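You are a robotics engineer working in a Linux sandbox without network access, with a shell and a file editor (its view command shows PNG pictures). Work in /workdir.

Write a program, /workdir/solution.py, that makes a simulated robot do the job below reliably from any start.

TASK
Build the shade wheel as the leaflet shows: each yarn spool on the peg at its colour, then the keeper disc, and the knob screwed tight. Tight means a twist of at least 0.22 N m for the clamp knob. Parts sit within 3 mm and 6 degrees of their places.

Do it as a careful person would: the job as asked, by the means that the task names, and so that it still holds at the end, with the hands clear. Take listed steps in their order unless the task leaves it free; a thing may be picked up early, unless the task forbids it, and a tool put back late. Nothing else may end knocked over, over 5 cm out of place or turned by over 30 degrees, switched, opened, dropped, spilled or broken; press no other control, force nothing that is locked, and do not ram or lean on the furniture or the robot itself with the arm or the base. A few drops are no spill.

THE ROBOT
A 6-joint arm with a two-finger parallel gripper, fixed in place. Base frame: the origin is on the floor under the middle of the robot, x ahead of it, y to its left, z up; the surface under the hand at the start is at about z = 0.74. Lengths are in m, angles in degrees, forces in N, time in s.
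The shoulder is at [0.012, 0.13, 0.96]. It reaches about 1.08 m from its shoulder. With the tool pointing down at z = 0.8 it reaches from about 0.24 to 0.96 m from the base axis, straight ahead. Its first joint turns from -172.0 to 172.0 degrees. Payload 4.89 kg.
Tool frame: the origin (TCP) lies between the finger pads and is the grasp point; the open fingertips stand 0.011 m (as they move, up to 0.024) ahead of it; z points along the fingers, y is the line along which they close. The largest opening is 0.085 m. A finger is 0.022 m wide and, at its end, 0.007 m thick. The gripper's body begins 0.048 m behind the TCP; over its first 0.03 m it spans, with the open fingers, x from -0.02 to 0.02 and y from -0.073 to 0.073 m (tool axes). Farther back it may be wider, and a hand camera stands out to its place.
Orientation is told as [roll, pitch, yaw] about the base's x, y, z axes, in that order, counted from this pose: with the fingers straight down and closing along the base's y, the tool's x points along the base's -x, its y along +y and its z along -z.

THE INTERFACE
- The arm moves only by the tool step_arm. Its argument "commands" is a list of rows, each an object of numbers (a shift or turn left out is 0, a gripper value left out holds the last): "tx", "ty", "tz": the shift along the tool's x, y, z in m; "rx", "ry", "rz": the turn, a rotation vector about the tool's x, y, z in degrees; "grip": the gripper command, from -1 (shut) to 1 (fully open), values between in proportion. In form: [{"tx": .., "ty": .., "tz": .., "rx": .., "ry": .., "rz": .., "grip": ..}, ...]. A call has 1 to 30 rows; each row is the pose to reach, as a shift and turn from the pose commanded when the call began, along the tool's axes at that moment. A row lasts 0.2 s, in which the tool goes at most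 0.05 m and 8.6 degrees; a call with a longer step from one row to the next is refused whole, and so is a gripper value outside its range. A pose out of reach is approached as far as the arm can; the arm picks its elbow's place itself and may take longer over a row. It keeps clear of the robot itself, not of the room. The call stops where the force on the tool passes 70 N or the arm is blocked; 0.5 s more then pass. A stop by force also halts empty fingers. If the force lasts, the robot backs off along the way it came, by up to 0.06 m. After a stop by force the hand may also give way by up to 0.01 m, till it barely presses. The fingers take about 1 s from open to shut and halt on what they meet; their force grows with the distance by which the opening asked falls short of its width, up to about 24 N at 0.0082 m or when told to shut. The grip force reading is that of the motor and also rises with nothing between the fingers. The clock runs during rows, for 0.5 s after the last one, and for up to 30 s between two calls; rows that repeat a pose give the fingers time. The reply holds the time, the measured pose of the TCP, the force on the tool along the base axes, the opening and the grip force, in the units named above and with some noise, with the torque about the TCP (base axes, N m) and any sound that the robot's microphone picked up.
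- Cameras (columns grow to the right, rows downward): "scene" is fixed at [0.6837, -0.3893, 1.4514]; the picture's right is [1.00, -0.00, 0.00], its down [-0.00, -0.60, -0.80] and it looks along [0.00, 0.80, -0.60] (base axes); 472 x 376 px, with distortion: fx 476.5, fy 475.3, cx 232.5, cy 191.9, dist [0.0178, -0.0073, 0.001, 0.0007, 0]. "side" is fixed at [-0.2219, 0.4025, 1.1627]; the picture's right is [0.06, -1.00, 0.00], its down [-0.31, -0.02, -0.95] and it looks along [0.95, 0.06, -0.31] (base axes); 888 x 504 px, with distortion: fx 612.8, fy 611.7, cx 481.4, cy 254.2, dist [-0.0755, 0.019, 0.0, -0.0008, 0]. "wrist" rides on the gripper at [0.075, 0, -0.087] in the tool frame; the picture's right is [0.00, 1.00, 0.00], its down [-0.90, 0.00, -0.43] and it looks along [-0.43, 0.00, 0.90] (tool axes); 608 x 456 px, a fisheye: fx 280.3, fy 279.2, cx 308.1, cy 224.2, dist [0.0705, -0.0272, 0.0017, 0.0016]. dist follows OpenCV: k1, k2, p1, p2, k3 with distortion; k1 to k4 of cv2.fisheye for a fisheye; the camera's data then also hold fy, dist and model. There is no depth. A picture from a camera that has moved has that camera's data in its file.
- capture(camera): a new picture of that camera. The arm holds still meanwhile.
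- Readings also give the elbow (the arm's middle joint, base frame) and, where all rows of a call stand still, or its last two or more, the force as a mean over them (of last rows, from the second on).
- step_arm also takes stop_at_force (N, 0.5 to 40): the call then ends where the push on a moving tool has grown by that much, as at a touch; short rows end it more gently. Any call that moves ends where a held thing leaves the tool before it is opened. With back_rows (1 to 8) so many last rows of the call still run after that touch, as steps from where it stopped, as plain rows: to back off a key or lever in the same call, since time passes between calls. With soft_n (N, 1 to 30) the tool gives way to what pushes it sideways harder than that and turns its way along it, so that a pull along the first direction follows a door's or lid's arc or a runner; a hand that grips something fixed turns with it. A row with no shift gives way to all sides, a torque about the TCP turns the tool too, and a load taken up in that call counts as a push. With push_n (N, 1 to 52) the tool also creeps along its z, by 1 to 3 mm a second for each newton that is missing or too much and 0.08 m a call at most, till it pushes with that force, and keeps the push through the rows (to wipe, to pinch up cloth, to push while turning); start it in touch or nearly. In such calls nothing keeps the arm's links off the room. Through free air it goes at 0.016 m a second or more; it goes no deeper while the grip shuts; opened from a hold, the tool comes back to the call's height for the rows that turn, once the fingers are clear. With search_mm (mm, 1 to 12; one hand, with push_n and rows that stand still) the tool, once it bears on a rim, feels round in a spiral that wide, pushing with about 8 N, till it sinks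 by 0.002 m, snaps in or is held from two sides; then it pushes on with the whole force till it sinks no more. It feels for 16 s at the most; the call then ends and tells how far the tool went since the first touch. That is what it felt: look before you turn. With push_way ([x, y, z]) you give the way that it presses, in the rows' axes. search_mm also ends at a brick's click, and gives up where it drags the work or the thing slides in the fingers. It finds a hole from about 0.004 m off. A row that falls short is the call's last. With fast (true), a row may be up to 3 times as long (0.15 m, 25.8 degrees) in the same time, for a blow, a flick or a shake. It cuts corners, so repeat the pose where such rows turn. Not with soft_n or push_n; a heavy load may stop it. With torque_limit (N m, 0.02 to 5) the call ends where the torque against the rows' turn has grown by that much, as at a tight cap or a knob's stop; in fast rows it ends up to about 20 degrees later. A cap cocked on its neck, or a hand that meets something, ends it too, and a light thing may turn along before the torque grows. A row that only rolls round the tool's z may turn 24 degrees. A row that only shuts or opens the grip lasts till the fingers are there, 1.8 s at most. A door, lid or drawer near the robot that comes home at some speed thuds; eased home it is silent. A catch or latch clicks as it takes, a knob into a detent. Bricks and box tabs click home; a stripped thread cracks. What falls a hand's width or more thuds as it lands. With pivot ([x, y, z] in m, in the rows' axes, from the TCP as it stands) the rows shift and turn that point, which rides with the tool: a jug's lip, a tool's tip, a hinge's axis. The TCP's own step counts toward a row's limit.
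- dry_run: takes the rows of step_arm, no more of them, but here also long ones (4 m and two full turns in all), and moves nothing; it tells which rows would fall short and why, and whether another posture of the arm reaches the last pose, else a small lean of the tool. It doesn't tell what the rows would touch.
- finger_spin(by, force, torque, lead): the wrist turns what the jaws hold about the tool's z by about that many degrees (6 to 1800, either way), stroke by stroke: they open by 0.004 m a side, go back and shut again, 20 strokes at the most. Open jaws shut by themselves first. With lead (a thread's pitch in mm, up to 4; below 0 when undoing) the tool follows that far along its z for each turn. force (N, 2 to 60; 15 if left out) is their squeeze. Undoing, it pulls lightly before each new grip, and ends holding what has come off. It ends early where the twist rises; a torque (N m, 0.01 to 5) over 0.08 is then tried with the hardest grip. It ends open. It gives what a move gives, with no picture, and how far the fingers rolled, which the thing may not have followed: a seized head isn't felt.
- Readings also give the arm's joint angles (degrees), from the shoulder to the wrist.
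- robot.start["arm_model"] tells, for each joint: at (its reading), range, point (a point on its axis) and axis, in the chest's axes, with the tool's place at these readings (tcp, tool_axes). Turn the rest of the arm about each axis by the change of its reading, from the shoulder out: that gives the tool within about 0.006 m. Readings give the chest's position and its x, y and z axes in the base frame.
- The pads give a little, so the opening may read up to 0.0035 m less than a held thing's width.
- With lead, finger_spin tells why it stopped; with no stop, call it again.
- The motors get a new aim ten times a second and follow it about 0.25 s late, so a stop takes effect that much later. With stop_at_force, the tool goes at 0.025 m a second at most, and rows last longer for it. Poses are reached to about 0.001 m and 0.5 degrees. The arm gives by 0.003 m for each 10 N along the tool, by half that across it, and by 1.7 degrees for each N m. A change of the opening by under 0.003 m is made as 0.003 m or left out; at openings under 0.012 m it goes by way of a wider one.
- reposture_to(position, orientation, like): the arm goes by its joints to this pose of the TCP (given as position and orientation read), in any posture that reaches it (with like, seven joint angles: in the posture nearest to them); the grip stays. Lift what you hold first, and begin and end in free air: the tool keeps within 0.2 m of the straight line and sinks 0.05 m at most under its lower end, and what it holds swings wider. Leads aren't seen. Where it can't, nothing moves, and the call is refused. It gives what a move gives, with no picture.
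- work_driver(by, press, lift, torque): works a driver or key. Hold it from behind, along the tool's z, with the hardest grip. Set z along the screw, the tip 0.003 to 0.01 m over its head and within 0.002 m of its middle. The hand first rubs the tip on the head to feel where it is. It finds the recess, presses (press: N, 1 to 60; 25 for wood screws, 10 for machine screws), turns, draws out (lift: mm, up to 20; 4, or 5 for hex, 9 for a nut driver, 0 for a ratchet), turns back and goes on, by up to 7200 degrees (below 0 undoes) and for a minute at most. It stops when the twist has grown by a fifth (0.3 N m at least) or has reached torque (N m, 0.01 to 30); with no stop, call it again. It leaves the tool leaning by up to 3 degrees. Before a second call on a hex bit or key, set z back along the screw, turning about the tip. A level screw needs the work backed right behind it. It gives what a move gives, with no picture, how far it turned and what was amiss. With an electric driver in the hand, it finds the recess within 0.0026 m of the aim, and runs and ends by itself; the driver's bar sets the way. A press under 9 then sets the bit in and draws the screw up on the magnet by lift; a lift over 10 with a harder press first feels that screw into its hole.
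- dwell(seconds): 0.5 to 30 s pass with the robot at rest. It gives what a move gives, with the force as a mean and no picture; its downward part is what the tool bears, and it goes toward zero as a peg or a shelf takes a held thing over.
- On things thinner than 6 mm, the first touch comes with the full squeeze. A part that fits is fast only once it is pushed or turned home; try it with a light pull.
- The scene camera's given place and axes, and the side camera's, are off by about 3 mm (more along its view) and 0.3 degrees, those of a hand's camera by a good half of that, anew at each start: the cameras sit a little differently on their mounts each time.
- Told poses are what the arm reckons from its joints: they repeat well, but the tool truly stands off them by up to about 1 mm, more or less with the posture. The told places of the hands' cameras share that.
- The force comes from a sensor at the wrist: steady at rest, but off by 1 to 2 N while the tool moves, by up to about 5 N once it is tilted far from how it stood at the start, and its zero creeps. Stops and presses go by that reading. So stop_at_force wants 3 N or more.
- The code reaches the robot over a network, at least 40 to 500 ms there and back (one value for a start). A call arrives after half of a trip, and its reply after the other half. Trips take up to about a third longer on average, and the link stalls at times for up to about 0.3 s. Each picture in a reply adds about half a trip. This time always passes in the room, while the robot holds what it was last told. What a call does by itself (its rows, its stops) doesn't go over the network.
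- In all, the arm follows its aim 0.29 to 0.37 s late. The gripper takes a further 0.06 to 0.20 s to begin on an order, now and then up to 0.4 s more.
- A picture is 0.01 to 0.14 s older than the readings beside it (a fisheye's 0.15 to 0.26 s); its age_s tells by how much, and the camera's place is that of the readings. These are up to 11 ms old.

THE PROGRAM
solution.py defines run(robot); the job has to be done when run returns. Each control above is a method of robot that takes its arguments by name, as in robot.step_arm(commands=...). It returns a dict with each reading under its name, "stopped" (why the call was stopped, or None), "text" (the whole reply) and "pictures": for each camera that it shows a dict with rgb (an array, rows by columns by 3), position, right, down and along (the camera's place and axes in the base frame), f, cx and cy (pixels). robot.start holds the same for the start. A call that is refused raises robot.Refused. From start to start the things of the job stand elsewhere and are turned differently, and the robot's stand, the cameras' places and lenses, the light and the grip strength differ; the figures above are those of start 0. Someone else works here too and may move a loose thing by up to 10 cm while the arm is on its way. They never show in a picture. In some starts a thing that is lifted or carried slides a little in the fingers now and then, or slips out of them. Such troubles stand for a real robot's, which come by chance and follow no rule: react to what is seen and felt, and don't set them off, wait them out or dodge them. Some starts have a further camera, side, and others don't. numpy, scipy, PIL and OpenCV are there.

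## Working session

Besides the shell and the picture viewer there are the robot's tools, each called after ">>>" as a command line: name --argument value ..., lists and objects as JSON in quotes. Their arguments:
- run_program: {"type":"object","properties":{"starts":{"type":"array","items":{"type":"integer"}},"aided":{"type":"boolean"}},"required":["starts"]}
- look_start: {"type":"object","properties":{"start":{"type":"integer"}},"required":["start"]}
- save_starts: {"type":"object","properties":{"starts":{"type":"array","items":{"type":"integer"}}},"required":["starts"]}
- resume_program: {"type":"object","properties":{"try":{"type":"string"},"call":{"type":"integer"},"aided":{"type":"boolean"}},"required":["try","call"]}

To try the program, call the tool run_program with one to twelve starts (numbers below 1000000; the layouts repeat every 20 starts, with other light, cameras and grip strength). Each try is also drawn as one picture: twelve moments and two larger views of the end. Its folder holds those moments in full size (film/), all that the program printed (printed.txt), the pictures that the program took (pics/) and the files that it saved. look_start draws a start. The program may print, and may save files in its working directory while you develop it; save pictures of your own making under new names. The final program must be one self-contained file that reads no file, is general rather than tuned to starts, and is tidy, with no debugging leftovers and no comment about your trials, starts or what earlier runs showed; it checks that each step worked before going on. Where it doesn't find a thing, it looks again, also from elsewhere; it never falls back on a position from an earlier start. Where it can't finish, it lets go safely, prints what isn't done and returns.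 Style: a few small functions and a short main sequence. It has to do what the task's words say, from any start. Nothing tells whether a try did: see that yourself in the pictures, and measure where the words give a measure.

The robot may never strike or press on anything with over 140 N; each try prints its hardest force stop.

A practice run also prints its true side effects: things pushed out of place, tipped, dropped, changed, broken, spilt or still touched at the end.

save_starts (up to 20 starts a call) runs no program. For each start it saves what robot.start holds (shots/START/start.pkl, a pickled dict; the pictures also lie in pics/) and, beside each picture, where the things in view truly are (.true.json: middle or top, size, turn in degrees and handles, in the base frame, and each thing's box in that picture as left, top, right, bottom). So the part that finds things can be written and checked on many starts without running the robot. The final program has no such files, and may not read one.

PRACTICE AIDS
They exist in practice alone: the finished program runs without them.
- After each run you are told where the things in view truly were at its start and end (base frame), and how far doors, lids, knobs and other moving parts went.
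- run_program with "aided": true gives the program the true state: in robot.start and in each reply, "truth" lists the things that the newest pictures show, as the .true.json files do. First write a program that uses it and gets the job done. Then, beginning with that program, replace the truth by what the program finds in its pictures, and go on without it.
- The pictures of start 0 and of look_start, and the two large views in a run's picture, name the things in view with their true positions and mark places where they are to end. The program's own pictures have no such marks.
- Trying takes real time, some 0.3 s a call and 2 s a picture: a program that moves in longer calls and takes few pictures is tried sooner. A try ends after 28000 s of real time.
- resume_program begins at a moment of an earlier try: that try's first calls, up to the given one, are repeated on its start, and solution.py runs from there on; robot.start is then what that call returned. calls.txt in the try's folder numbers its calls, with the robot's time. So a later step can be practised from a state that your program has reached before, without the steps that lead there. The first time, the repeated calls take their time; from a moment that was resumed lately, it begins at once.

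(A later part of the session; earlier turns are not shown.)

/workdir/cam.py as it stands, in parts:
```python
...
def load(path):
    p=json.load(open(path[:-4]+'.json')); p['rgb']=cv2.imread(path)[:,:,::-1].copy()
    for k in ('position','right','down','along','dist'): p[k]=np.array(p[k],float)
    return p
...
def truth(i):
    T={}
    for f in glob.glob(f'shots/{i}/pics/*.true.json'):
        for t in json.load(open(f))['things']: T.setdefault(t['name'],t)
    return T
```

```bash
cd /workdir
cat > part1.py <<'E'
"""Build the shade wheel: nine yarn spools on their pegs, the keeper disc, the clamp knob.

Parts are found by colour and measured by fitting their outlines to the hand camera's
pictures. Lengths are in m and angles in degrees, in the robot's base frame.
"""
from itertools import combinations, product
from typing import NamedTuple

import cv2
import numpy as np
from scipy.ndimage import binary_fill_holes, map_coordinates
from scipy.spatial.transform import Rotation

# ---------------------------------------------------------------- the things of the job

# The leaflet's order of work, which is also the order round the rim, anticlockwise.
COLOURS = ("red", "orange", "yellow", "green", "teal", "blue", "purple", "pink", "brown")

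# Least and most hue, least and most chroma, in logarithmic opponent colours.
TINTS = {"red": (14, 43, 0.42, 9), "orange": (48, 69, 0.58, 9), "yellow": (75, 100, 0.55, 9),
         "green": (120, 170, 0.24, 9), "teal": (203, 230, 0.37, 9), "blue": (238, 272, 0.30, 9),
         "purple": (280, 320, 0.22, 9), "pink": (335, 370, 0.33, 9), "brown": (32, 59, 0.19, 0.58),
         "disc": (62, 82, 0.25, 0.62)}

TABLE_Z = 0.74
BOARD_HEIGHT, WHEEL_HEIGHT, WHEEL_RADIUS = 0.009, 0.024, 0.11
RIM_INNER, RIM_OUTER, RIM_HALF_ANGLE = 0.0907, 0.1056, 17.65
PEG_CIRCLE, PEG_HEIGHT, COLUMN_HEIGHT, STUD_HEIGHT = 0.070, 0.036, 0.046, 0.084
LEAFLET_WIDTH, LEAFLET_LENGTH, LEAFLET_LEAN = 0.42, 0.30, 30


class Shape(NamedTuple):
    """A turned part. Rings are (radius, height over the part's middle)."""
    radius: float
    half_height: float
    body: tuple
    core: tuple


SPOOL = Shape(0.018, 0.0225,
              body=((0.0163, -0.0205), (0.018, -0.017), (0.018, 0.017), (0.0163, 0.0205)),
              core=((0.0066, 0.0225), (0.0066, 0.021)))
DISC = Shape(0.062, 0.0115, body=((0.062, -0.0115), (0.062, -0.0075)), core=((0.0046, 0.0115),))
KNOB = Shape(0.018, 0.0135,
             body=((0.010, -0.0135), (0.0175, -0.0045), (0.0175, 0.011), (0.010, 0.0135)), core=())
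SHAPES = {**dict.fromkeys(COLOURS, SPOOL), "disc": DISC, "knob": KNOB}

# ---------------------------------------------------------------- geometry

UP = np.array([0.0, 0.0, 1.0])


class Pose(NamedTuple):
    """A place and the three axes, as columns. A part's axis is its z."""
    p: np.ndarray
    R: np.ndarray

    @property
    def z(self):
        return self.R[:, 2]

    def __matmul__(self, other):
        return Pose(self.p + self.R @ other.p, self.R @ other.R)

    def inverse(self):
        return Pose(-self.R.T @ self.p, self.R.T)

    def shifted(self, by):
        return Pose(self.p + by, self.R)

    def nudged(self, step):
        """Shifted by step[:3] and turned by step[3:] (radians), along its own axes."""
        return self @ Pose(step[:3], Rotation.from_rotvec(step[3:]).as_matrix())

    def place(self, points):
        return self.p + points @ self.R.T


def turn(axis, degrees):
    return Rotation.from_euler(axis, degrees, degrees=True).as_matrix()


def heading(degrees):
    angle = np.radians(degrees)
    return np.stack([np.cos(angle), np.sin(angle), 0 * angle], -1)


def bearing(vector):
    return np.degrees(np.arctan2(vector[1], vector[0]))


def unit(vectors):
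    return vectors / (np.linalg.norm(vectors, axis=-1, keepdims=True) + 1e-12)


def angle_between(a, b):
    return np.degrees(np.arccos(np.clip(a @ b, -1, 1)))


def tipped(tilt, towards):
    """Axes whose z is tipped from upright towards a bearing, and whose y stays level."""
    return turn("z", towards) @ turn("y", tilt)


# ---------------------------------------------------------------- pictures

OPPONENT = np.array([[1, -1, 0], [1, 1, -2]]).T / np.sqrt([2, 6])
WARM_WHITE = np.array([0.06, 0.12])


class View:
    """A picture with its camera, corrected by the mount's error and the light's colour."""

    def __init__(self, picture, mount=np.zeros(6), white=WARM_WHITE):
        self.picture = picture
        axes = np.column_stack([picture[k] for k in ("right", "down", "along")])
        self.camera = Pose(np.array(picture["position"]), axes).nudged(mount)
        self.rgb = cv2.GaussianBlur(picture["rgb"].astype(np.float32), (0, 0), 0.7)
        self.tint = np.log(self.rgb + 6) @ OPPONENT - white
        self.hue = np.degrees(np.arctan2(self.tint[..., 1], self.tint[..., 0]))
        self.chroma = np.linalg.norm(self.tint, axis=2)
        self.brightness = self.rgb.max(2) / np.percentile(self.rgb.max(2), 80)
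        self.masks = {}

    def project(self, points):
        pic, k = self.picture, self.picture["dist"]
        x, y, z = np.moveaxis((points - self.camera.p) @ self.camera.R, -1, 0)
        if pic["model"] == "fisheye":
            r = np.hypot(x, y) + 1e-12
            theta = np.minimum(np.arctan2(r, z), 1.5)
            scale = theta * np.polyval([*k[::-1], 1], theta ** 2) / r
        else:
            z = np.maximum(z, 1e-3)
            scale = np.polyval([k[1], k[0], 1], np.minimum((x * x + y * y) / z ** 2, 1.5)) / z
        return np.stack([pic["f"] * x * scale + pic["cx"], pic["fy"] * y * scale + pic["cy"]], -1)

    def ray(self, pixel):
        """The line of sight through a pixel of the hand camera."""
        pic = self.picture
        lens = np.array([[pic["f"], 0, pic["cx"]], [0, pic["fy"], pic["cy"]], [0, 0, 1]])
        x, y = cv2.fisheye.undistortPoints(np.array([[pixel]], float), lens, np.array(pic["dist"]))[0, 0]
        return self.camera.R @ unit(np.array([x, y, 1]))

    def mask(self, name):
        """1 where a pixel has the colour of that part, else 0."""
        if name not in self.masks:
            if name == "knob":
                found = (self.brightness < 0.42) & (self.chroma < 0.2)
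            else:
                low, high, least, most = TINTS[name]
                found = ((self.hue - low) % 360 < high - low) & (self.chroma > least) & (self.chroma < most)
            self.masks[name] = cv2.medianBlur(found.astype(np.uint8), 3).astype(np.float32)
        return self.masks[name]


def sample(image, pixels):
    """The image's values at these (column, row) places; zero outside it."""
    if image.ndim == 3:
        return np.stack([sample(layer, pixels) for layer in np.moveaxis(image, 2, 0)], -1)
    return map_coordinates(image, [pixels[..., 1], pixels[..., 0]], order=1)


# ---------------------------------------------------------------- fitting outlines to pictures

def silhouette(view, pose, rings, count):
    """Points spread along the outline of these rings, with the outward normals in the picture."""
    circle = heading(np.arange(0, 360, 7.5))
    points = pose.place(np.vstack([r * circle + h * UP for r, h in rings]))
    pixels = view.project(points)
    hull = cv2.convexHull(pixels.astype(np.float32), returnPoints=False).ravel()
    hull = np.append(hull, hull[0])
    sides = np.diff(pixels[hull], axis=0)
    run = np.append(0, np.cumsum(np.linalg.norm(sides, axis=1)))
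    at = (np.arange(count) + 0.5) / count * run[-1]
    along = unit(sides[np.clip(np.searchsorted(run, at) - 1, 0, len(sides) - 1)])
    spread = np.stack([np.interp(at, run, coordinate) for coordinate in points[hull].T], 1)
    return spread, along[:, ::-1] * [1, -1]


def part_outline(view, name, pose):
    """Yields (colour, points, normals): the part's silhouette and the core in its facing end."""
    shape = SHAPES[name]
    yield name, *silhouette(view, pose, shape.body, 60)
    facing = unit(view.camera.p - pose.p) @ pose.z
    if shape.core and (abs(facing) if shape is SPOOL else facing) > 0.55:
        points, normals = silhouette(view, pose, [(r, h * np.sign(facing)) for r, h in shape.core], 20)
        yield name, points, -normals


def wheel_outline(view, pose):
    """Yields (colour, points, normals) for the borders of the nine fields on the rim."""
    arc = heading(np.linspace(-15.5, 15.5, 10))
    radii = np.linspace(RIM_INNER + 0.003, RIM_OUTER - 0.003, 5)[:, None]
    left, right = heading(RIM_HALF_ANGLE), heading(-RIM_HALF_ANGLE)
    border = np.vstack([RIM_INNER * arc, RIM_OUTER * arc, radii * left, radii * right])
    along = np.vstack([np.cross(UP, arc), -np.cross(UP, arc), [left] * 5, [-right] * 5])
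    for k, colour in enumerate(COLOURS):
        field = Pose(pose.p, pose.R @ turn("z", 40 * k))
        points = field.place(border)
        tangents = unit(view.project(field.place(border + 1e-4 * along)) - view.project(points))
        yield colour, points, tangents[:, ::-1] * [1, -1]


def edge_offsets(view, colour, points, normals, reach):
    """How many pixels out along each normal the colour's edge lies; nan where there is none."""
    steps = np.arange(-reach - 2.5, reach + 2.6, 0.5)
    lines = view.project(points)[:, None] + steps[:, None] * normals[:, None]
    rgb, mask = sample(view.rgb, lines), sample(view.mask(colour), lines)
    slope = np.linalg.norm(rgb[:, 5:-3] - rgb[:, 3:-5], axis=2)
    strength = slope * (mask[:, :-8] - mask[:, 8:])
    best, rows = strength[:, 1:-1].argmax(1) + 1, np.arange(len(points))
    before, peak, after = (slope[rows, best + i] for i in (-1, 0, 1))
    between = np.clip((after - before) / np.maximum(4 * peak - 2 * before - 2 * after, 1e-6), -2, 2)
    in_picture = (rgb[:, [0, -1]].max(2) > 0).all(1)
    return np.where((strength[rows, best] > 2.5) & in_picture, steps[best + 4] + between / 2, np.nan)


def edge_equations(views, name, pose, reach):
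    """The edges' offsets, and how they change with the part's pose and the camera's mount."""
    slopes, offsets = [], []
    for view in views:
        for colour, points, normals in wheel_outline(view, pose) if name == "wheel" else part_outline(view, name, pose):
            moved = view.project(points[:, None] + 1e-5 * np.eye(3)) - view.project(points)[:, None]
            gain = np.einsum("nij,nj->ni", moved, normals) / 1e-5
            by_pose, by_mount = (np.hstack([gain @ R, np.cross(points - p, gain) @ R]) for p, R in (pose, view.camera))
            slopes.append(np.hstack([by_pose, -by_mount]))
            offsets.append(edge_offsets(view, colour, points, normals, reach))
    return np.vstack(slopes), np.concatenate(offsets)


def robust_step(slopes, offsets, gone, slack, noise):
    """The least-squares step, heedless of stray edges, that keeps gone + step within the slack."""
    seen = ~np.isnan(offsets)
    slopes, offsets, step = slopes[seen, :len(slack)] * slack, offsets[seen], np.zeros(len(slack))
    for spread in (3, 2, 1, 1, 1):
        weighted = slopes.T / (1 + ((offsets - slopes @ step) / (spread * noise)) ** 2) ** 2
        step = np.linalg.solve(weighted @ slopes + np.eye(len(slack)), weighted @ offsets - gone / slack)
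    return step * slack


def leeway(mm, degrees):
    """How far a pose may be off along and about its own three axes."""
    return np.append(np.array(mm) / 1000, np.radians(degrees)) + 1e-7


def fit(views, name, pose, slack, reaches=(8, 5, 3, 2, 2)):
    """The pose that puts the outline on the pictures' edges, and the share of it that is on them."""
    gone = np.zeros(6)
    for reach in reaches:
        step = robust_step(*edge_equations(views, name, pose, reach), gone, slack, noise=0.4 * reach)
        pose, gone = pose.nudged(step), gone + step
    return pose, np.mean(np.abs(edge_equations(views, name, pose, 2)[1]) < 1)


def best_fit(views, name, starts, slack, **options):
    return max((fit(views, name, start, slack, **options) for start in starts), key=lambda found: found[1])


def calibrate(pictures, wheel, white):
    """The hand camera's mounting error and the wheel's pose, from pictures of its rim."""
    slack = np.append(leeway([20, 20, 20], [0, 0, 10]), leeway([3, 3, 3], [0.3, 0.3, 0.3]))
    gone = np.zeros(12)
    for reach in (12, 8, 5, 3, 2, 2):
        views = [View(picture, gone[6:], white) for picture in pictures]
        step = robust_step(*edge_equations(views, "wheel", wheel, reach), gone, slack, noise=0.4 * reach)
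        wheel, gone = wheel.nudged(step[:6]), gone + step
    return gone[6:], wheel


# ---------------------------------------------------------------- finding things

def spot_wheel(views):
    """Roughly where the rim's nine colours lie in their order, or None."""
    cell, face = 0.004, TABLE_Z + BOARD_HEIGHT + WHEEL_HEIGHT
    grid = np.stack(np.meshgrid(np.arange(-0.3, 1.2, cell), np.arange(-1, 1, cell), face, indexing="ij"), -1)[:, :, 0]
    maps = np.max([[sample(view.mask(colour), pixels) for colour in COLOURS]
                   for view, pixels in ((view, view.project(grid)) for view in views)], 0)
    maps = [cv2.GaussianBlur(layer, (0, 0), 1.5) for layer in maps]
    best, pose = 3.0, None
    for yaw in range(0, 360, 4):
        fields = heading(yaw + 40 * np.arange(9))[:, :2] * (RIM_INNER + RIM_OUTER) / 2 / cell
        votes = sum(np.roll(layer, -np.round(field).astype(int), (0, 1)) for layer, field in zip(maps, fields))
        if votes.max() > best:
            best, pose = votes.max(), Pose(grid.reshape(-1, 3)[votes.argmax()], turn("z", yaw))
    return pose


def face_white(picture, wheel):
    """The colour of the light, from the wheel's white face."""
    view = View(picture, white=0)
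    return np.median(sample(view.tint, view.project(wheel.p + 0.05 * heading(np.arange(0, 360, 5)))), 0)


def find_leaflet(views, wheel):
    """The pose of the white sheet behind the wheel: the middle of its foot, y along it, z up its face."""
    inside, outside = (
        np.array([(0, side * (LEAFLET_WIDTH / 2 + out), z) for side in (-1, 1) for z in np.linspace(0.02, 0.28, 10)]
                 + [(0, y, z) for z in (-out, LEAFLET_LENGTH + out) for y in np.linspace(-0.19, 0.19, 14)])
        for out in (-0.006, 0.01))
    whiteness = [np.log(view.rgb.min(2) + 40) for view in views]
    best, pose = -np.inf, None
    for yaw in bearing(wheel.p) + np.arange(-60, 61, 2):
        feet = np.array(list(product(np.arange(0.1, 0.36, 0.007), np.arange(-0.15, 0.15, 0.01), [0.0])))
        feet = wheel.p + feet @ turn("z", yaw).T - (WHEEL_HEIGHT + BOARD_HEIGHT - 0.003) * UP
        axes, score = tipped(LEAFLET_LEAN, yaw), 0
        for view, white in zip(views, whiteness):
            paper, beside = (sample(white, view.project(feet[:, None] + edge @ axes.T)) for edge in (inside, outside))
            score += (np.clip(paper - beside, -0.2, 0.2) * (beside > 0) * (paper > np.median(white))).mean(1)
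        if score.max() > best:
            best, pose = score.max(), Pose(feet[score.argmax()], axes)
    return pose


def sightings(view, name):
    """Lines of sight to the patches that have the part's colour and about its width."""
    patches = binary_fill_holes(cv2.morphologyEx(view.mask(name), cv2.MORPH_CLOSE, np.ones((3, 3))))
    depth = cv2.distanceTransform(patches.astype(np.uint8), cv2.DIST_L2, 5)
    count, labels = cv2.connectedComponents((depth > 3.5).astype(np.uint8))
    for label in range(1, count):
        rows, columns = np.nonzero(labels == label)
        thickness = depth[rows, columns]
        middle = thickness > 0.7 * thickness.max()
        ray = view.ray((columns[middle].mean(), rows[middle].mean()))
        distance = (view.camera.p[2] - TABLE_Z - 0.03) / max(-ray[2], 0.01)
        if 0.55 < thickness.max() * distance / view.picture["f"] / SHAPES[name].radius < 1.5:
            yield ray


def crossings(views, name):
    """The places on the table where lines of sight to the part meet, with the views that share them."""
    lines = [(view, ray) for view in views for ray in sightings(view, name)]
    places = []
    for pair in combinations(lines, 2):
        if angle_between(pair[0][1], pair[1][1]) < 8 or pair[0][0] is pair[1][0]:
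            continue
        across = [np.eye(3) - np.outer(ray, ray) for _, ray in pair]
        point = np.linalg.solve(sum(across), sum(a @ view.camera.p for a, (view, _) in zip(across, pair)))
        seen_in = [view for view, ray in lines
                   if np.linalg.norm(np.cross(point - view.camera.p, ray)) < 0.4 * SHAPES[name].radius]
        if len(seen_in) > 1 and 0 < point[2] - TABLE_Z < 0.15 and all(np.linalg.norm(point - p) > 0.02 for p, _ in places):
            places.append((point, seen_in))
    return places


def measure_part(views, name, point):
    """The pose of a part seen at this point, upright, leaning or lying, and how well it fits."""
    upright = fit(views, name, Pose(point, np.eye(3)), leeway([10, 10, 10], [0, 0, 0]))
    tilts = (0, 15) if name == "disc" else (0, 25, 90)
    starts = [Pose(point, tipped(tilt, towards)) for tilt in tilts for towards in range(0, 360, 60 if tilt else 360)]
    free = best_fit(views, name, starts, leeway([10, 10, 10], [20, 20, 0]))
    return free if angle_between(free[0].z, UP) > 6 and free[1] > upright[1] + 0.04 else upright
E
cat > ev1.py <<'E'
import sys,time,pickle; from part1 import *
from cam import truth
TN=lambda n:{'disc':'keeper disc','knob':'clamp knob'}.get(n,n+' yarn spool')
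if __name__=='__main__':
  for i in range(20):
    s=pickle.load(open(f'shots/{i}/start.pkl','rb')); T=truth(i); t=time.time()
    vs=[View(s['pictures']['scene'])]
    w=spot_wheel(vs); t1=time.time()
    L=find_leaflet(vs,w); mid=L.place(np.array([0,0,0.15]))
    print(i,((w.p-T['wheel base']['centre'])*1000).round()[:2],round((bearing(w.R[:,0])-T['wheel base']['yaw']+90+180)%360-180),'leaflet',mid.round(3),round(bearing(L.z)),round(t1-t,1),round(time.time()-t1,1))
  CAL={}
  for st in (0,4,5,6,7,10,15,17):
    D=pickle.load(open(f'runs/007_start{st}/explore.pkl','rb')); T=truth(st)
    w=spot_wheel([View(D[0][1])]); white=face_white(D[2][1],w)
    m,w=calibrate([d[1] for d in D[:4]],w,white); CAL[st]=(m,w,white)
    sup=[fit([View(d[1],m,white)],'wheel',w,leeway([5,5,0],[0,0,3])) for d in D[:4]]
    print(st,((w.p-T['wheel base']['centre'])*1000).round(1)[:2],w.p[2].round(4),(m[:3]*1e3).round(1),np.degrees(m[3:]).round(2),white.round(2),[(np.round((p.p-w.p)*1e3,2)[:2].tolist(),round(float(s),2)) for p,s in sup])
  pickle.dump(CAL,open('cal.pkl','wb'))
E
python3 ev1.py
```

```text
0 [-1.  4.] -1 leaflet [0.854 0.608 0.873] 44 0.2 0.6
1 [-2. -2.] -2 leaflet [0.707 0.596 0.873] 46 0.2 0.6
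2 [-2. -4.] 3 leaflet [0.816 0.566 0.873] 45 0.2 0.6
3 [3. 2.] 1 leaflet [ 0.875 -0.081  0.873] -1 0.2 0.6
4 [ 6. -3.] -5 leaflet [0.821 0.621 0.873] 45 0.2 0.6
5 [-3.  0.] 3 leaflet [0.779 0.608 0.873] 43 0.2 0.6
6 [1. 1.] -5 leaflet [0.75  0.641 0.873] 45 0.1 0.6
7 [-7.  8.] 3 leaflet [0.767 0.623 0.873] 46 0.2 0.6
8 [-5.  6.] -7 leaflet [0.817 0.573 0.873] 45 0.2 0.6
9 [-6.  4.] -5 leaflet [0.825 0.562 0.873] 46 0.2 0.6
10 [ 8. -7.] -1 leaflet [0.696 0.622 0.873] 43 0.2 0.7
11 [0. 0.] -1 leaflet [0.727 0.602 0.873] 44 0.2 0.6
12 [2. 2.] 9 leaflet [0.819 0.632 0.873] 44 0.2 0.6
13 [-2.  3.] 7 leaflet [0.801 0.528 0.873] 45 0.2 0.6
14 [-5. -4.] 6 leaflet [0.809 0.562 0.873] 46 0.2 0.6
15 [ 2. 10.] 4 leaflet [ 0.875 -0.181  0.873] 0 0.2 0.6
16 [1. 5.] 0 leaflet [ 0.883 -0.084  0.873] -1 0.2 0.5
17 [-1. -4.] 3 leaflet [0.891 0.563 0.873] 46 0.2 0.5
18 [ 4. -5.] 5 leaflet [0.837 0.618 0.873] 45 0.2 0.6
19 [ 6. -2.] -2 leaflet [0.843 0.554 0.873] 44 0.2 0.6
0 [-1.  -0.9] 0.7724 [ 1.  -0.1  0.1] [-0.17  0.26  0.05] [0.07 0.17] [([-0.01, -0.08], 0.91), ([0.01, 0.03], 0.94), ([-0.0, -0.03], 0.97), ([-0.03, 0.02], 0.98)]
4 [-0.6  0. ] 0.7722 [0.9 1.1 1.1] [0.04 0.29 0.07] [0.13 0.21] [([0.1, 0.06], 0.93), ([0.05, 0.05], 0.95), ([-0.03, -0.1], 0.96), ([-0.03, 0.05], 0.97)]
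5 [-0.   0.1] 0.7748 [0.4 1.8 1. ] [ 0.05  0.06 -0.09] [0.07 0.13] [([0.08, -0.0], 0.92), ([-0.06, -0.02], 0.96), ([0.02, 0.07], 0.94), ([0.01, -0.06], 0.95)]
6 [0.6 0.2] 0.7737 [0.3 0.6 0.4] [ 0.1   0.09 -0.05] [0.02 0.07] [([0.15, 0.03], 0.94), ([-0.01, -0.08], 0.96), ([-0.12, 0.08], 0.96), ([0.08, -0.01], 0.97)]
7 [-0.8 -1.1] 0.7763 [-0.4  0.5  0.3] [-0.14  0.29  0.04] [0.04 0.11] [([0.1, -0.07], 0.93), ([-0.09, -0.04], 0.97), ([0.04, 0.14], 0.97), ([0.0, -0.1], 0.97)]
10 [0.8 0.4] 0.7711 [ 0.1 -1.6 -0.7] [-0.09  0.08 -0.05] [0.06 0.13] [([0.13, -0.02], 0.94), ([-0.03, -0.0], 0.96), ([0.01, 0.04], 0.96), ([-0.01, -0.04], 0.96)]
15 [ 0.7 -0. ] 0.7751 [0.1 0.7 0.6] [ 0.09  0.15 -0.03] [0.05 0.11] [([0.11, -0.1], 0.93), ([-0.0, 0.0], 0.95), ([-0.04, 0.03], 0.97), ([-0.0, 0.01], 0.97)]
17 [-0.8  0.3] 0.7725 [-0.2 -1.  -0.4] [-0.09  0.2   0.05] [0.03 0.09] [([0.05, -0.02], 0.93), ([-0.03, -0.1], 0.96), ([-0.06, 0.17], 0.97), ([0.09, -0.05], 0.96)]
```

```bash
cd /workdir && ls && wc -l part1.py
```

```text
armlib.py
cal.pkl
cam.py
ev1.py
mont.py
part1.py
pics
runs
shots
solution.py
start0
v
351 part1.py
```

```bash
cd /workdir && cat part1.py
```

```text
"""Build the shade wheel: nine yarn spools on their pegs, the keeper disc, the clamp knob.

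Parts are found by colour and measured by fitting their outlines to the hand camera's
pictures. Lengths are in m and angles in degrees, in the robot's base frame.
"""
from itertools import combinations, product
from typing import NamedTuple

import cv2
import numpy as np
from scipy.ndimage import binary_fill_holes, map_coordinates
from scipy.spatial.transform import Rotation

# ---------------------------------------------------------------- the things of the job

# The leaflet's order of work, which is also the order round the rim, anticlockwise.
COLOURS = ("red", "orange", "yellow", "green", "teal", "blue", "purple", "pink", "brown")

# Least and most hue, least and most chroma, in logarithmic opponent colours.
TINTS = {"red": (14, 43, 0.42, 9), "orange": (48, 69, 0.58, 9), "yellow": (75, 100, 0.55, 9),
         "green": (120, 170, 0.24, 9), "teal": (203, 230, 0.37, 9), "blue": (238, 272, 0.30, 9),
         "purple": (280, 320, 0.22, 9), "pink": (335, 370, 0.33, 9), "brown": (32, 59, 0.19, 0.58),
         "disc": (62, 82, 0.25, 0.62)}

TABLE_Z = 0.74
BOARD_HEIGHT, WHEEL_HEIGHT, WHEEL_RADIUS = 0.009, 0.024, 0.11
RIM_INNER, RIM_OUTER, RIM_HALF_ANGLE = 0.0907, 0.1056, 17.65
PEG_CIRCLE, PEG_HEIGHT, COLUMN_HEIGHT, STUD_HEIGHT = 0.070, 0.036, 0.046, 0.084
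LEAFLET_WIDTH, LEAFLET_LENGTH, LEAFLET_LEAN = 0.42, 0.30, 30


class Shape(NamedTuple):
    """A turned part. Rings are (radius, height over the part's middle)."""
    radius: float
    half_height: float
    body: tuple
    core: tuple


SPOOL = Shape(0.018, 0.0225,
              body=((0.0163, -0.0205), (0.018, -0.017), (0.018, 0.017), (0.0163, 0.0205)),
              core=((0.0066, 0.0225), (0.0066, 0.021)))
DISC = Shape(0.062, 0.0115, body=((0.062, -0.0115), (0.062, -0.0075)), core=((0.0046, 0.0115),))
KNOB = Shape(0.018, 0.0135,
             body=((0.010, -0.0135), (0.0175, -0.0045), (0.0175, 0.011), (0.010, 0.0135)), core=())
SHAPES = {**dict.fromkeys(COLOURS, SPOOL), "disc": DISC, "knob": KNOB}

# ---------------------------------------------------------------- geometry

UP = np.array([0.0, 0.0, 1.0])


class Pose(NamedTuple):
    """A place and the three axes, as columns. A part's axis is its z."""
    p: np.ndarray
    R: np.ndarray

    @property
    def z(self):
        return self.R[:, 2]

    def __matmul__(self, other):
        return Pose(self.p + self.R @ other.p, self.R @ other.R)

    def inverse(self):
        return Pose(-self.R.T @ self.p, self.R.T)

    def shifted(self, by):
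        return Pose(self.p + by, self.R)

    def nudged(self, step):
        """Shifted by step[:3] and turned by step[3:] (radians), along its own axes."""
        return self @ Pose(step[:3], Rotation.from_rotvec(step[3:]).as_matrix())

    def place(self, points):
        return self.p + points @ self.R.T


def turn(axis, degrees):
    return Rotation.from_euler(axis, degrees, degrees=True).as_matrix()


def heading(degrees):
    angle = np.radians(degrees)
    return np.stack([np.cos(angle), np.sin(angle), 0 * angle], -1)


def bearing(vector):
    return np.degrees(np.arctan2(vector[1], vector[0]))


def unit(vectors):
    return vectors / (np.linalg.norm(vectors, axis=-1, keepdims=True) + 1e-12)


def angle_between(a, b):
    return np.degrees(np.arccos(np.clip(a @ b, -1, 1)))


def tipped(tilt, towards):
    """Axes whose z is tipped from upright towards a bearing, and whose y stays level."""
    return turn("z", towards) @ turn("y", tilt)


# ---------------------------------------------------------------- pictures

OPPONENT = np.array([[1, -1, 0], [1, 1, -2]]).T / np.sqrt([2, 6])
WARM_WHITE = np.array([0.06, 0.12])


class View:
    """A picture with its camera, corrected by the mount's error and the light's colour."""

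    def __init__(self, picture, mount=np.zeros(6), white=WARM_WHITE):
        self.picture = picture
        axes = np.column_stack([picture[k] for k in ("right", "down", "along")])
        self.camera = Pose(np.array(picture["position"]), axes).nudged(mount)
        self.rgb = cv2.GaussianBlur(picture["rgb"].astype(np.float32), (0, 0), 0.7)
        self.tint = np.log(self.rgb + 6) @ OPPONENT - white
        self.hue = np.degrees(np.arctan2(self.tint[..., 1], self.tint[..., 0]))
        self.chroma = np.linalg.norm(self.tint, axis=2)
        self.brightness = self.rgb.max(2) / np.percentile(self.rgb.max(2), 80)
        self.masks = {}

    def project(self, points):
        pic, k = self.picture, self.picture["dist"]
        x, y, z = np.moveaxis((points - self.camera.p) @ self.camera.R, -1, 0)
        if pic["model"] == "fisheye":
            r = np.hypot(x, y) + 1e-12
            theta = np.minimum(np.arctan2(r, z), 1.5)
            scale = theta * np.polyval([*k[::-1], 1], theta ** 2) / r
        else:
            z = np.maximum(z, 1e-3)
            scale = np.polyval([k[1], k[0], 1], np.minimum((x * x + y * y) / z ** 2, 1.5)) / z
        return np.stack([pic["f"] * x * scale + pic["cx"], pic["fy"] * y * scale + pic["cy"]], -1)

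    def ray(self, pixel):
        """The line of sight through a pixel of the hand camera."""
        pic = self.picture
        lens = np.array([[pic["f"], 0, pic["cx"]], [0, pic["fy"], pic["cy"]], [0, 0, 1]])
        x, y = cv2.fisheye.undistortPoints(np.array([[pixel]], float), lens, np.array(pic["dist"]))[0, 0]
        return self.camera.R @ unit(np.array([x, y, 1]))

    def mask(self, name):
        """1 where a pixel has the colour of that part, else 0."""
        if name not in self.masks:
            if name == "knob":
                found = (self.brightness < 0.42) & (self.chroma < 0.2)
            else:
                low, high, least, most = TINTS[name]
                found = ((self.hue - low) % 360 < high - low) & (self.chroma > least) & (self.chroma < most)
            self.masks[name] = cv2.medianBlur(found.astype(np.uint8), 3).astype(np.float32)
        return self.masks[name]


def sample(image, pixels):
    """The image's values at these (column, row) places; zero outside it."""
    if image.ndim == 3:
        return np.stack([sample(layer, pixels) for layer in np.moveaxis(image, 2, 0)], -1)
    return map_coordinates(image, [pixels[..., 1], pixels[..., 0]], order=1)


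# ---------------------------------------------------------------- fitting outlines to pictures

def silhouette(view, pose, rings, count):
    """Points spread along the outline of these rings, with the outward normals in the picture."""
    circle = heading(np.arange(0, 360, 7.5))
    points = pose.place(np.vstack([r * circle + h * UP for r, h in rings]))
    pixels = view.project(points)
    hull = cv2.convexHull(pixels.astype(np.float32), returnPoints=False).ravel()
    hull = np.append(hull, hull[0])
    sides = np.diff(pixels[hull], axis=0)
    run = np.append(0, np.cumsum(np.linalg.norm(sides, axis=1)))
    at = (np.arange(count) + 0.5) / count * run[-1]
    along = unit(sides[np.clip(np.searchsorted(run, at) - 1, 0, len(sides) - 1)])
    spread = np.stack([np.interp(at, run, coordinate) for coordinate in points[hull].T], 1)
    return spread, along[:, ::-1] * [1, -1]


def part_outline(view, name, pose):
    """Yields (colour, points, normals): the part's silhouette and the core in its facing end."""
    shape = SHAPES[name]
    yield name, *silhouette(view, pose, shape.body, 60)
    facing = unit(view.camera.p - pose.p) @ pose.z
    if shape.core and (abs(facing) if shape is SPOOL else facing) > 0.55:
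        points, normals = silhouette(view, pose, [(r, h * np.sign(facing)) for r, h in shape.core], 20)
        yield name, points, -normals


def wheel_outline(view, pose):
    """Yields (colour, points, normals) for the borders of the nine fields on the rim."""
    arc = heading(np.linspace(-15.5, 15.5, 10))
    radii = np.linspace(RIM_INNER + 0.003, RIM_OUTER - 0.003, 5)[:, None]
    left, right = heading(RIM_HALF_ANGLE), heading(-RIM_HALF_ANGLE)
    border = np.vstack([RIM_INNER * arc, RIM_OUTER * arc, radii * left, radii * right])
    along = np.vstack([np.cross(UP, arc), -np.cross(UP, arc), [left] * 5, [-right] * 5])
    for k, colour in enumerate(COLOURS):
        field = Pose(pose.p, pose.R @ turn("z", 40 * k))
        points = field.place(border)
        tangents = unit(view.project(field.place(border + 1e-4 * along)) - view.project(points))
        yield colour, points, tangents[:, ::-1] * [1, -1]


def edge_offsets(view, colour, points, normals, reach):
    """How many pixels out along each normal the colour's edge lies; nan where there is none."""
    steps = np.arange(-reach - 2.5, reach + 2.6, 0.5)
    lines = view.project(points)[:, None] + steps[:, None] * normals[:, None]
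    rgb, mask = sample(view.rgb, lines), sample(view.mask(colour), lines)
    slope = np.linalg.norm(rgb[:, 5:-3] - rgb[:, 3:-5], axis=2)
    strength = slope * (mask[:, :-8] - mask[:, 8:])
    best, rows = strength[:, 1:-1].argmax(1) + 1, np.arange(len(points))
    before, peak, after = (slope[rows, best + i] for i in (-1, 0, 1))
    between = np.clip((after - before) / np.maximum(4 * peak - 2 * before - 2 * after, 1e-6), -2, 2)
    in_picture = (rgb[:, [0, -1]].max(2) > 0).all(1)
    return np.where((strength[rows, best] > 2.5) & in_picture, steps[best + 4] + between / 2, np.nan)


def edge_equations(views, name, pose, reach):
    """The edges' offsets, and how they change with the part's pose and the camera's mount."""
    slopes, offsets = [], []
    for view in views:
        for colour, points, normals in wheel_outline(view, pose) if name == "wheel" else part_outline(view, name, pose):
            moved = view.project(points[:, None] + 1e-5 * np.eye(3)) - view.project(points)[:, None]
            gain = np.einsum("nij,nj->ni", moved, normals) / 1e-5
            by_pose, by_mount = (np.hstack([gain @ R, np.cross(points - p, gain) @ R]) for p, R in (pose, view.camera))
            slopes.append(np.hstack([by_pose, -by_mount]))
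            offsets.append(edge_offsets(view, colour, points, normals, reach))
    return np.vstack(slopes), np.concatenate(offsets)


def robust_step(slopes, offsets, gone, slack, noise):
    """The least-squares step, heedless of stray edges, that keeps gone + step within the slack."""
    seen = ~np.isnan(offsets)
    slopes, offsets, step = slopes[seen, :len(slack)] * slack, offsets[seen], np.zeros(len(slack))
    for spread in (3, 2, 1, 1, 1):
        weighted = slopes.T / (1 + ((offsets - slopes @ step) / (spread * noise)) ** 2) ** 2
        step = np.linalg.solve(weighted @ slopes + np.eye(len(slack)), weighted @ offsets - gone / slack)
    return step * slack


def leeway(mm, degrees):
    """How far a pose may be off along and about its own three axes."""
    return np.append(np.array(mm) / 1000, np.radians(degrees)) + 1e-7


def fit(views, name, pose, slack, reaches=(8, 5, 3, 2, 2)):
    """The pose that puts the outline on the pictures' edges, and the share of it that is on them."""
    gone = np.zeros(6)
    for reach in reaches:
        step = robust_step(*edge_equations(views, name, pose, reach), gone, slack, noise=0.4 * reach)
        pose, gone = pose.nudged(step), gone + step
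    return pose, np.mean(np.abs(edge_equations(views, name, pose, 2)[1]) < 1)


def best_fit(views, name, starts, slack, **options):
    return max((fit(views, name, start, slack, **options) for start in starts), key=lambda found: found[1])


def calibrate(pictures, wheel, white):
    """The hand camera's mounting error and the wheel's pose, from pictures of its rim."""
    slack = np.append(leeway([20, 20, 20], [0, 0, 10]), leeway([3, 3, 3], [0.3, 0.3, 0.3]))
    gone = np.zeros(12)
    for reach in (12, 8, 5, 3, 2, 2):
        views = [View(picture, gone[6:], white) for picture in pictures]
        step = robust_step(*edge_equations(views, "wheel", wheel, reach), gone, slack, noise=0.4 * reach)
        wheel, gone = wheel.nudged(step[:6]), gone + step
    return gone[6:], wheel


# ---------------------------------------------------------------- finding things

def spot_wheel(views):
    """Roughly where the rim's nine colours lie in their order, or None."""
    cell, face = 0.004, TABLE_Z + BOARD_HEIGHT + WHEEL_HEIGHT
    grid = np.stack(np.meshgrid(np.arange(-0.3, 1.2, cell), np.arange(-1, 1, cell), face, indexing="ij"), -1)[:, :, 0]
    maps = np.max([[sample(view.mask(colour), pixels) for colour in COLOURS]
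                   for view, pixels in ((view, view.project(grid)) for view in views)], 0)
    maps = [cv2.GaussianBlur(layer, (0, 0), 1.5) for layer in maps]
    best, pose = 3.0, None
    for yaw in range(0, 360, 4):
        fields = heading(yaw + 40 * np.arange(9))[:, :2] * (RIM_INNER + RIM_OUTER) / 2 / cell
        votes = sum(np.roll(layer, -np.round(field).astype(int), (0, 1)) for layer, field in zip(maps, fields))
        if votes.max() > best:
            best, pose = votes.max(), Pose(grid.reshape(-1, 3)[votes.argmax()], turn("z", yaw))
    return pose


def face_white(picture, wheel):
    """The colour of the light, from the wheel's white face."""
    view = View(picture, white=0)
    return np.median(sample(view.tint, view.project(wheel.p + 0.05 * heading(np.arange(0, 360, 5)))), 0)


def find_leaflet(views, wheel):
    """The pose of the white sheet behind the wheel: the middle of its foot, y along it, z up its face."""
    inside, outside = (
        np.array([(0, side * (LEAFLET_WIDTH / 2 + out), z) for side in (-1, 1) for z in np.linspace(0.02, 0.28, 10)]
                 + [(0, y, z) for z in (-out, LEAFLET_LENGTH + out) for y in np.linspace(-0.19, 0.19, 14)])
        for out in (-0.006, 0.01))
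    whiteness = [np.log(view.rgb.min(2) + 40) for view in views]
    best, pose = -np.inf, None
    for yaw in bearing(wheel.p) + np.arange(-60, 61, 2):
        feet = np.array(list(product(np.arange(0.1, 0.36, 0.007), np.arange(-0.15, 0.15, 0.01), [0.0])))
        feet = wheel.p + feet @ turn("z", yaw).T - (WHEEL_HEIGHT + BOARD_HEIGHT - 0.003) * UP
        axes, score = tipped(LEAFLET_LEAN, yaw), 0
        for view, white in zip(views, whiteness):
            paper, beside = (sample(white, view.project(feet[:, None] + edge @ axes.T)) for edge in (inside, outside))
            score += (np.clip(paper - beside, -0.2, 0.2) * (beside > 0) * (paper > np.median(white))).mean(1)
        if score.max() > best:
            best, pose = score.max(), Pose(feet[score.argmax()], axes)
    return pose


def sightings(view, name):
    """Lines of sight to the patches that have the part's colour and about its width."""
    patches = binary_fill_holes(cv2.morphologyEx(view.mask(name), cv2.MORPH_CLOSE, np.ones((3, 3))))
    depth = cv2.distanceTransform(patches.astype(np.uint8), cv2.DIST_L2, 5)
    count, labels = cv2.connectedComponents((depth > 3.5).astype(np.uint8))
    for label in range(1, count):
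        rows, columns = np.nonzero(labels == label)
        thickness = depth[rows, columns]
        middle = thickness > 0.7 * thickness.max()
        ray = view.ray((columns[middle].mean(), rows[middle].mean()))
        distance = (view.camera.p[2] - TABLE_Z - 0.03) / max(-ray[2], 0.01)
        if 0.55 < thickness.max() * distance / view.picture["f"] / SHAPES[name].radius < 1.5:
            yield ray


def crossings(views, name):
    """The places on the table where lines of sight to the part meet, with the views that share them."""
    lines = [(view, ray) for view in views for ray in sightings(view, name)]
    places = []
    for pair in combinations(lines, 2):
        if angle_between(pair[0][1], pair[1][1]) < 8 or pair[0][0] is pair[1][0]:
            continue
        across = [np.eye(3) - np.outer(ray, ray) for _, ray in pair]
        point = np.linalg.solve(sum(across), sum(a @ view.camera.p for a, (view, _) in zip(across, pair)))
        seen_in = [view for view, ray in lines
                   if np.linalg.norm(np.cross(point - view.camera.p, ray)) < 0.4 * SHAPES[name].radius]
        if len(seen_in) > 1 and 0 < point[2] - TABLE_Z < 0.15 and all(np.linalg.norm(point - p) > 0.02 for p, _ in places):
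            places.append((point, seen_in))
    return places


def measure_part(views, name, point):
    """The pose of a part seen at this point, upright, leaning or lying, and how well it fits."""
    upright = fit(views, name, Pose(point, np.eye(3)), leeway([10, 10, 10], [0, 0, 0]))
    tilts = (0, 15) if name == "disc" else (0, 25, 90)
    starts = [Pose(point, tipped(tilt, towards)) for tilt in tilts for towards in range(0, 360, 60 if tilt else 360)]
    free = best_fit(views, name, starts, leeway([10, 10, 10], [20, 20, 0]))
    return free if angle_between(free[0].z, UP) > 6 and free[1] > upright[1] + 0.04 else upright
```

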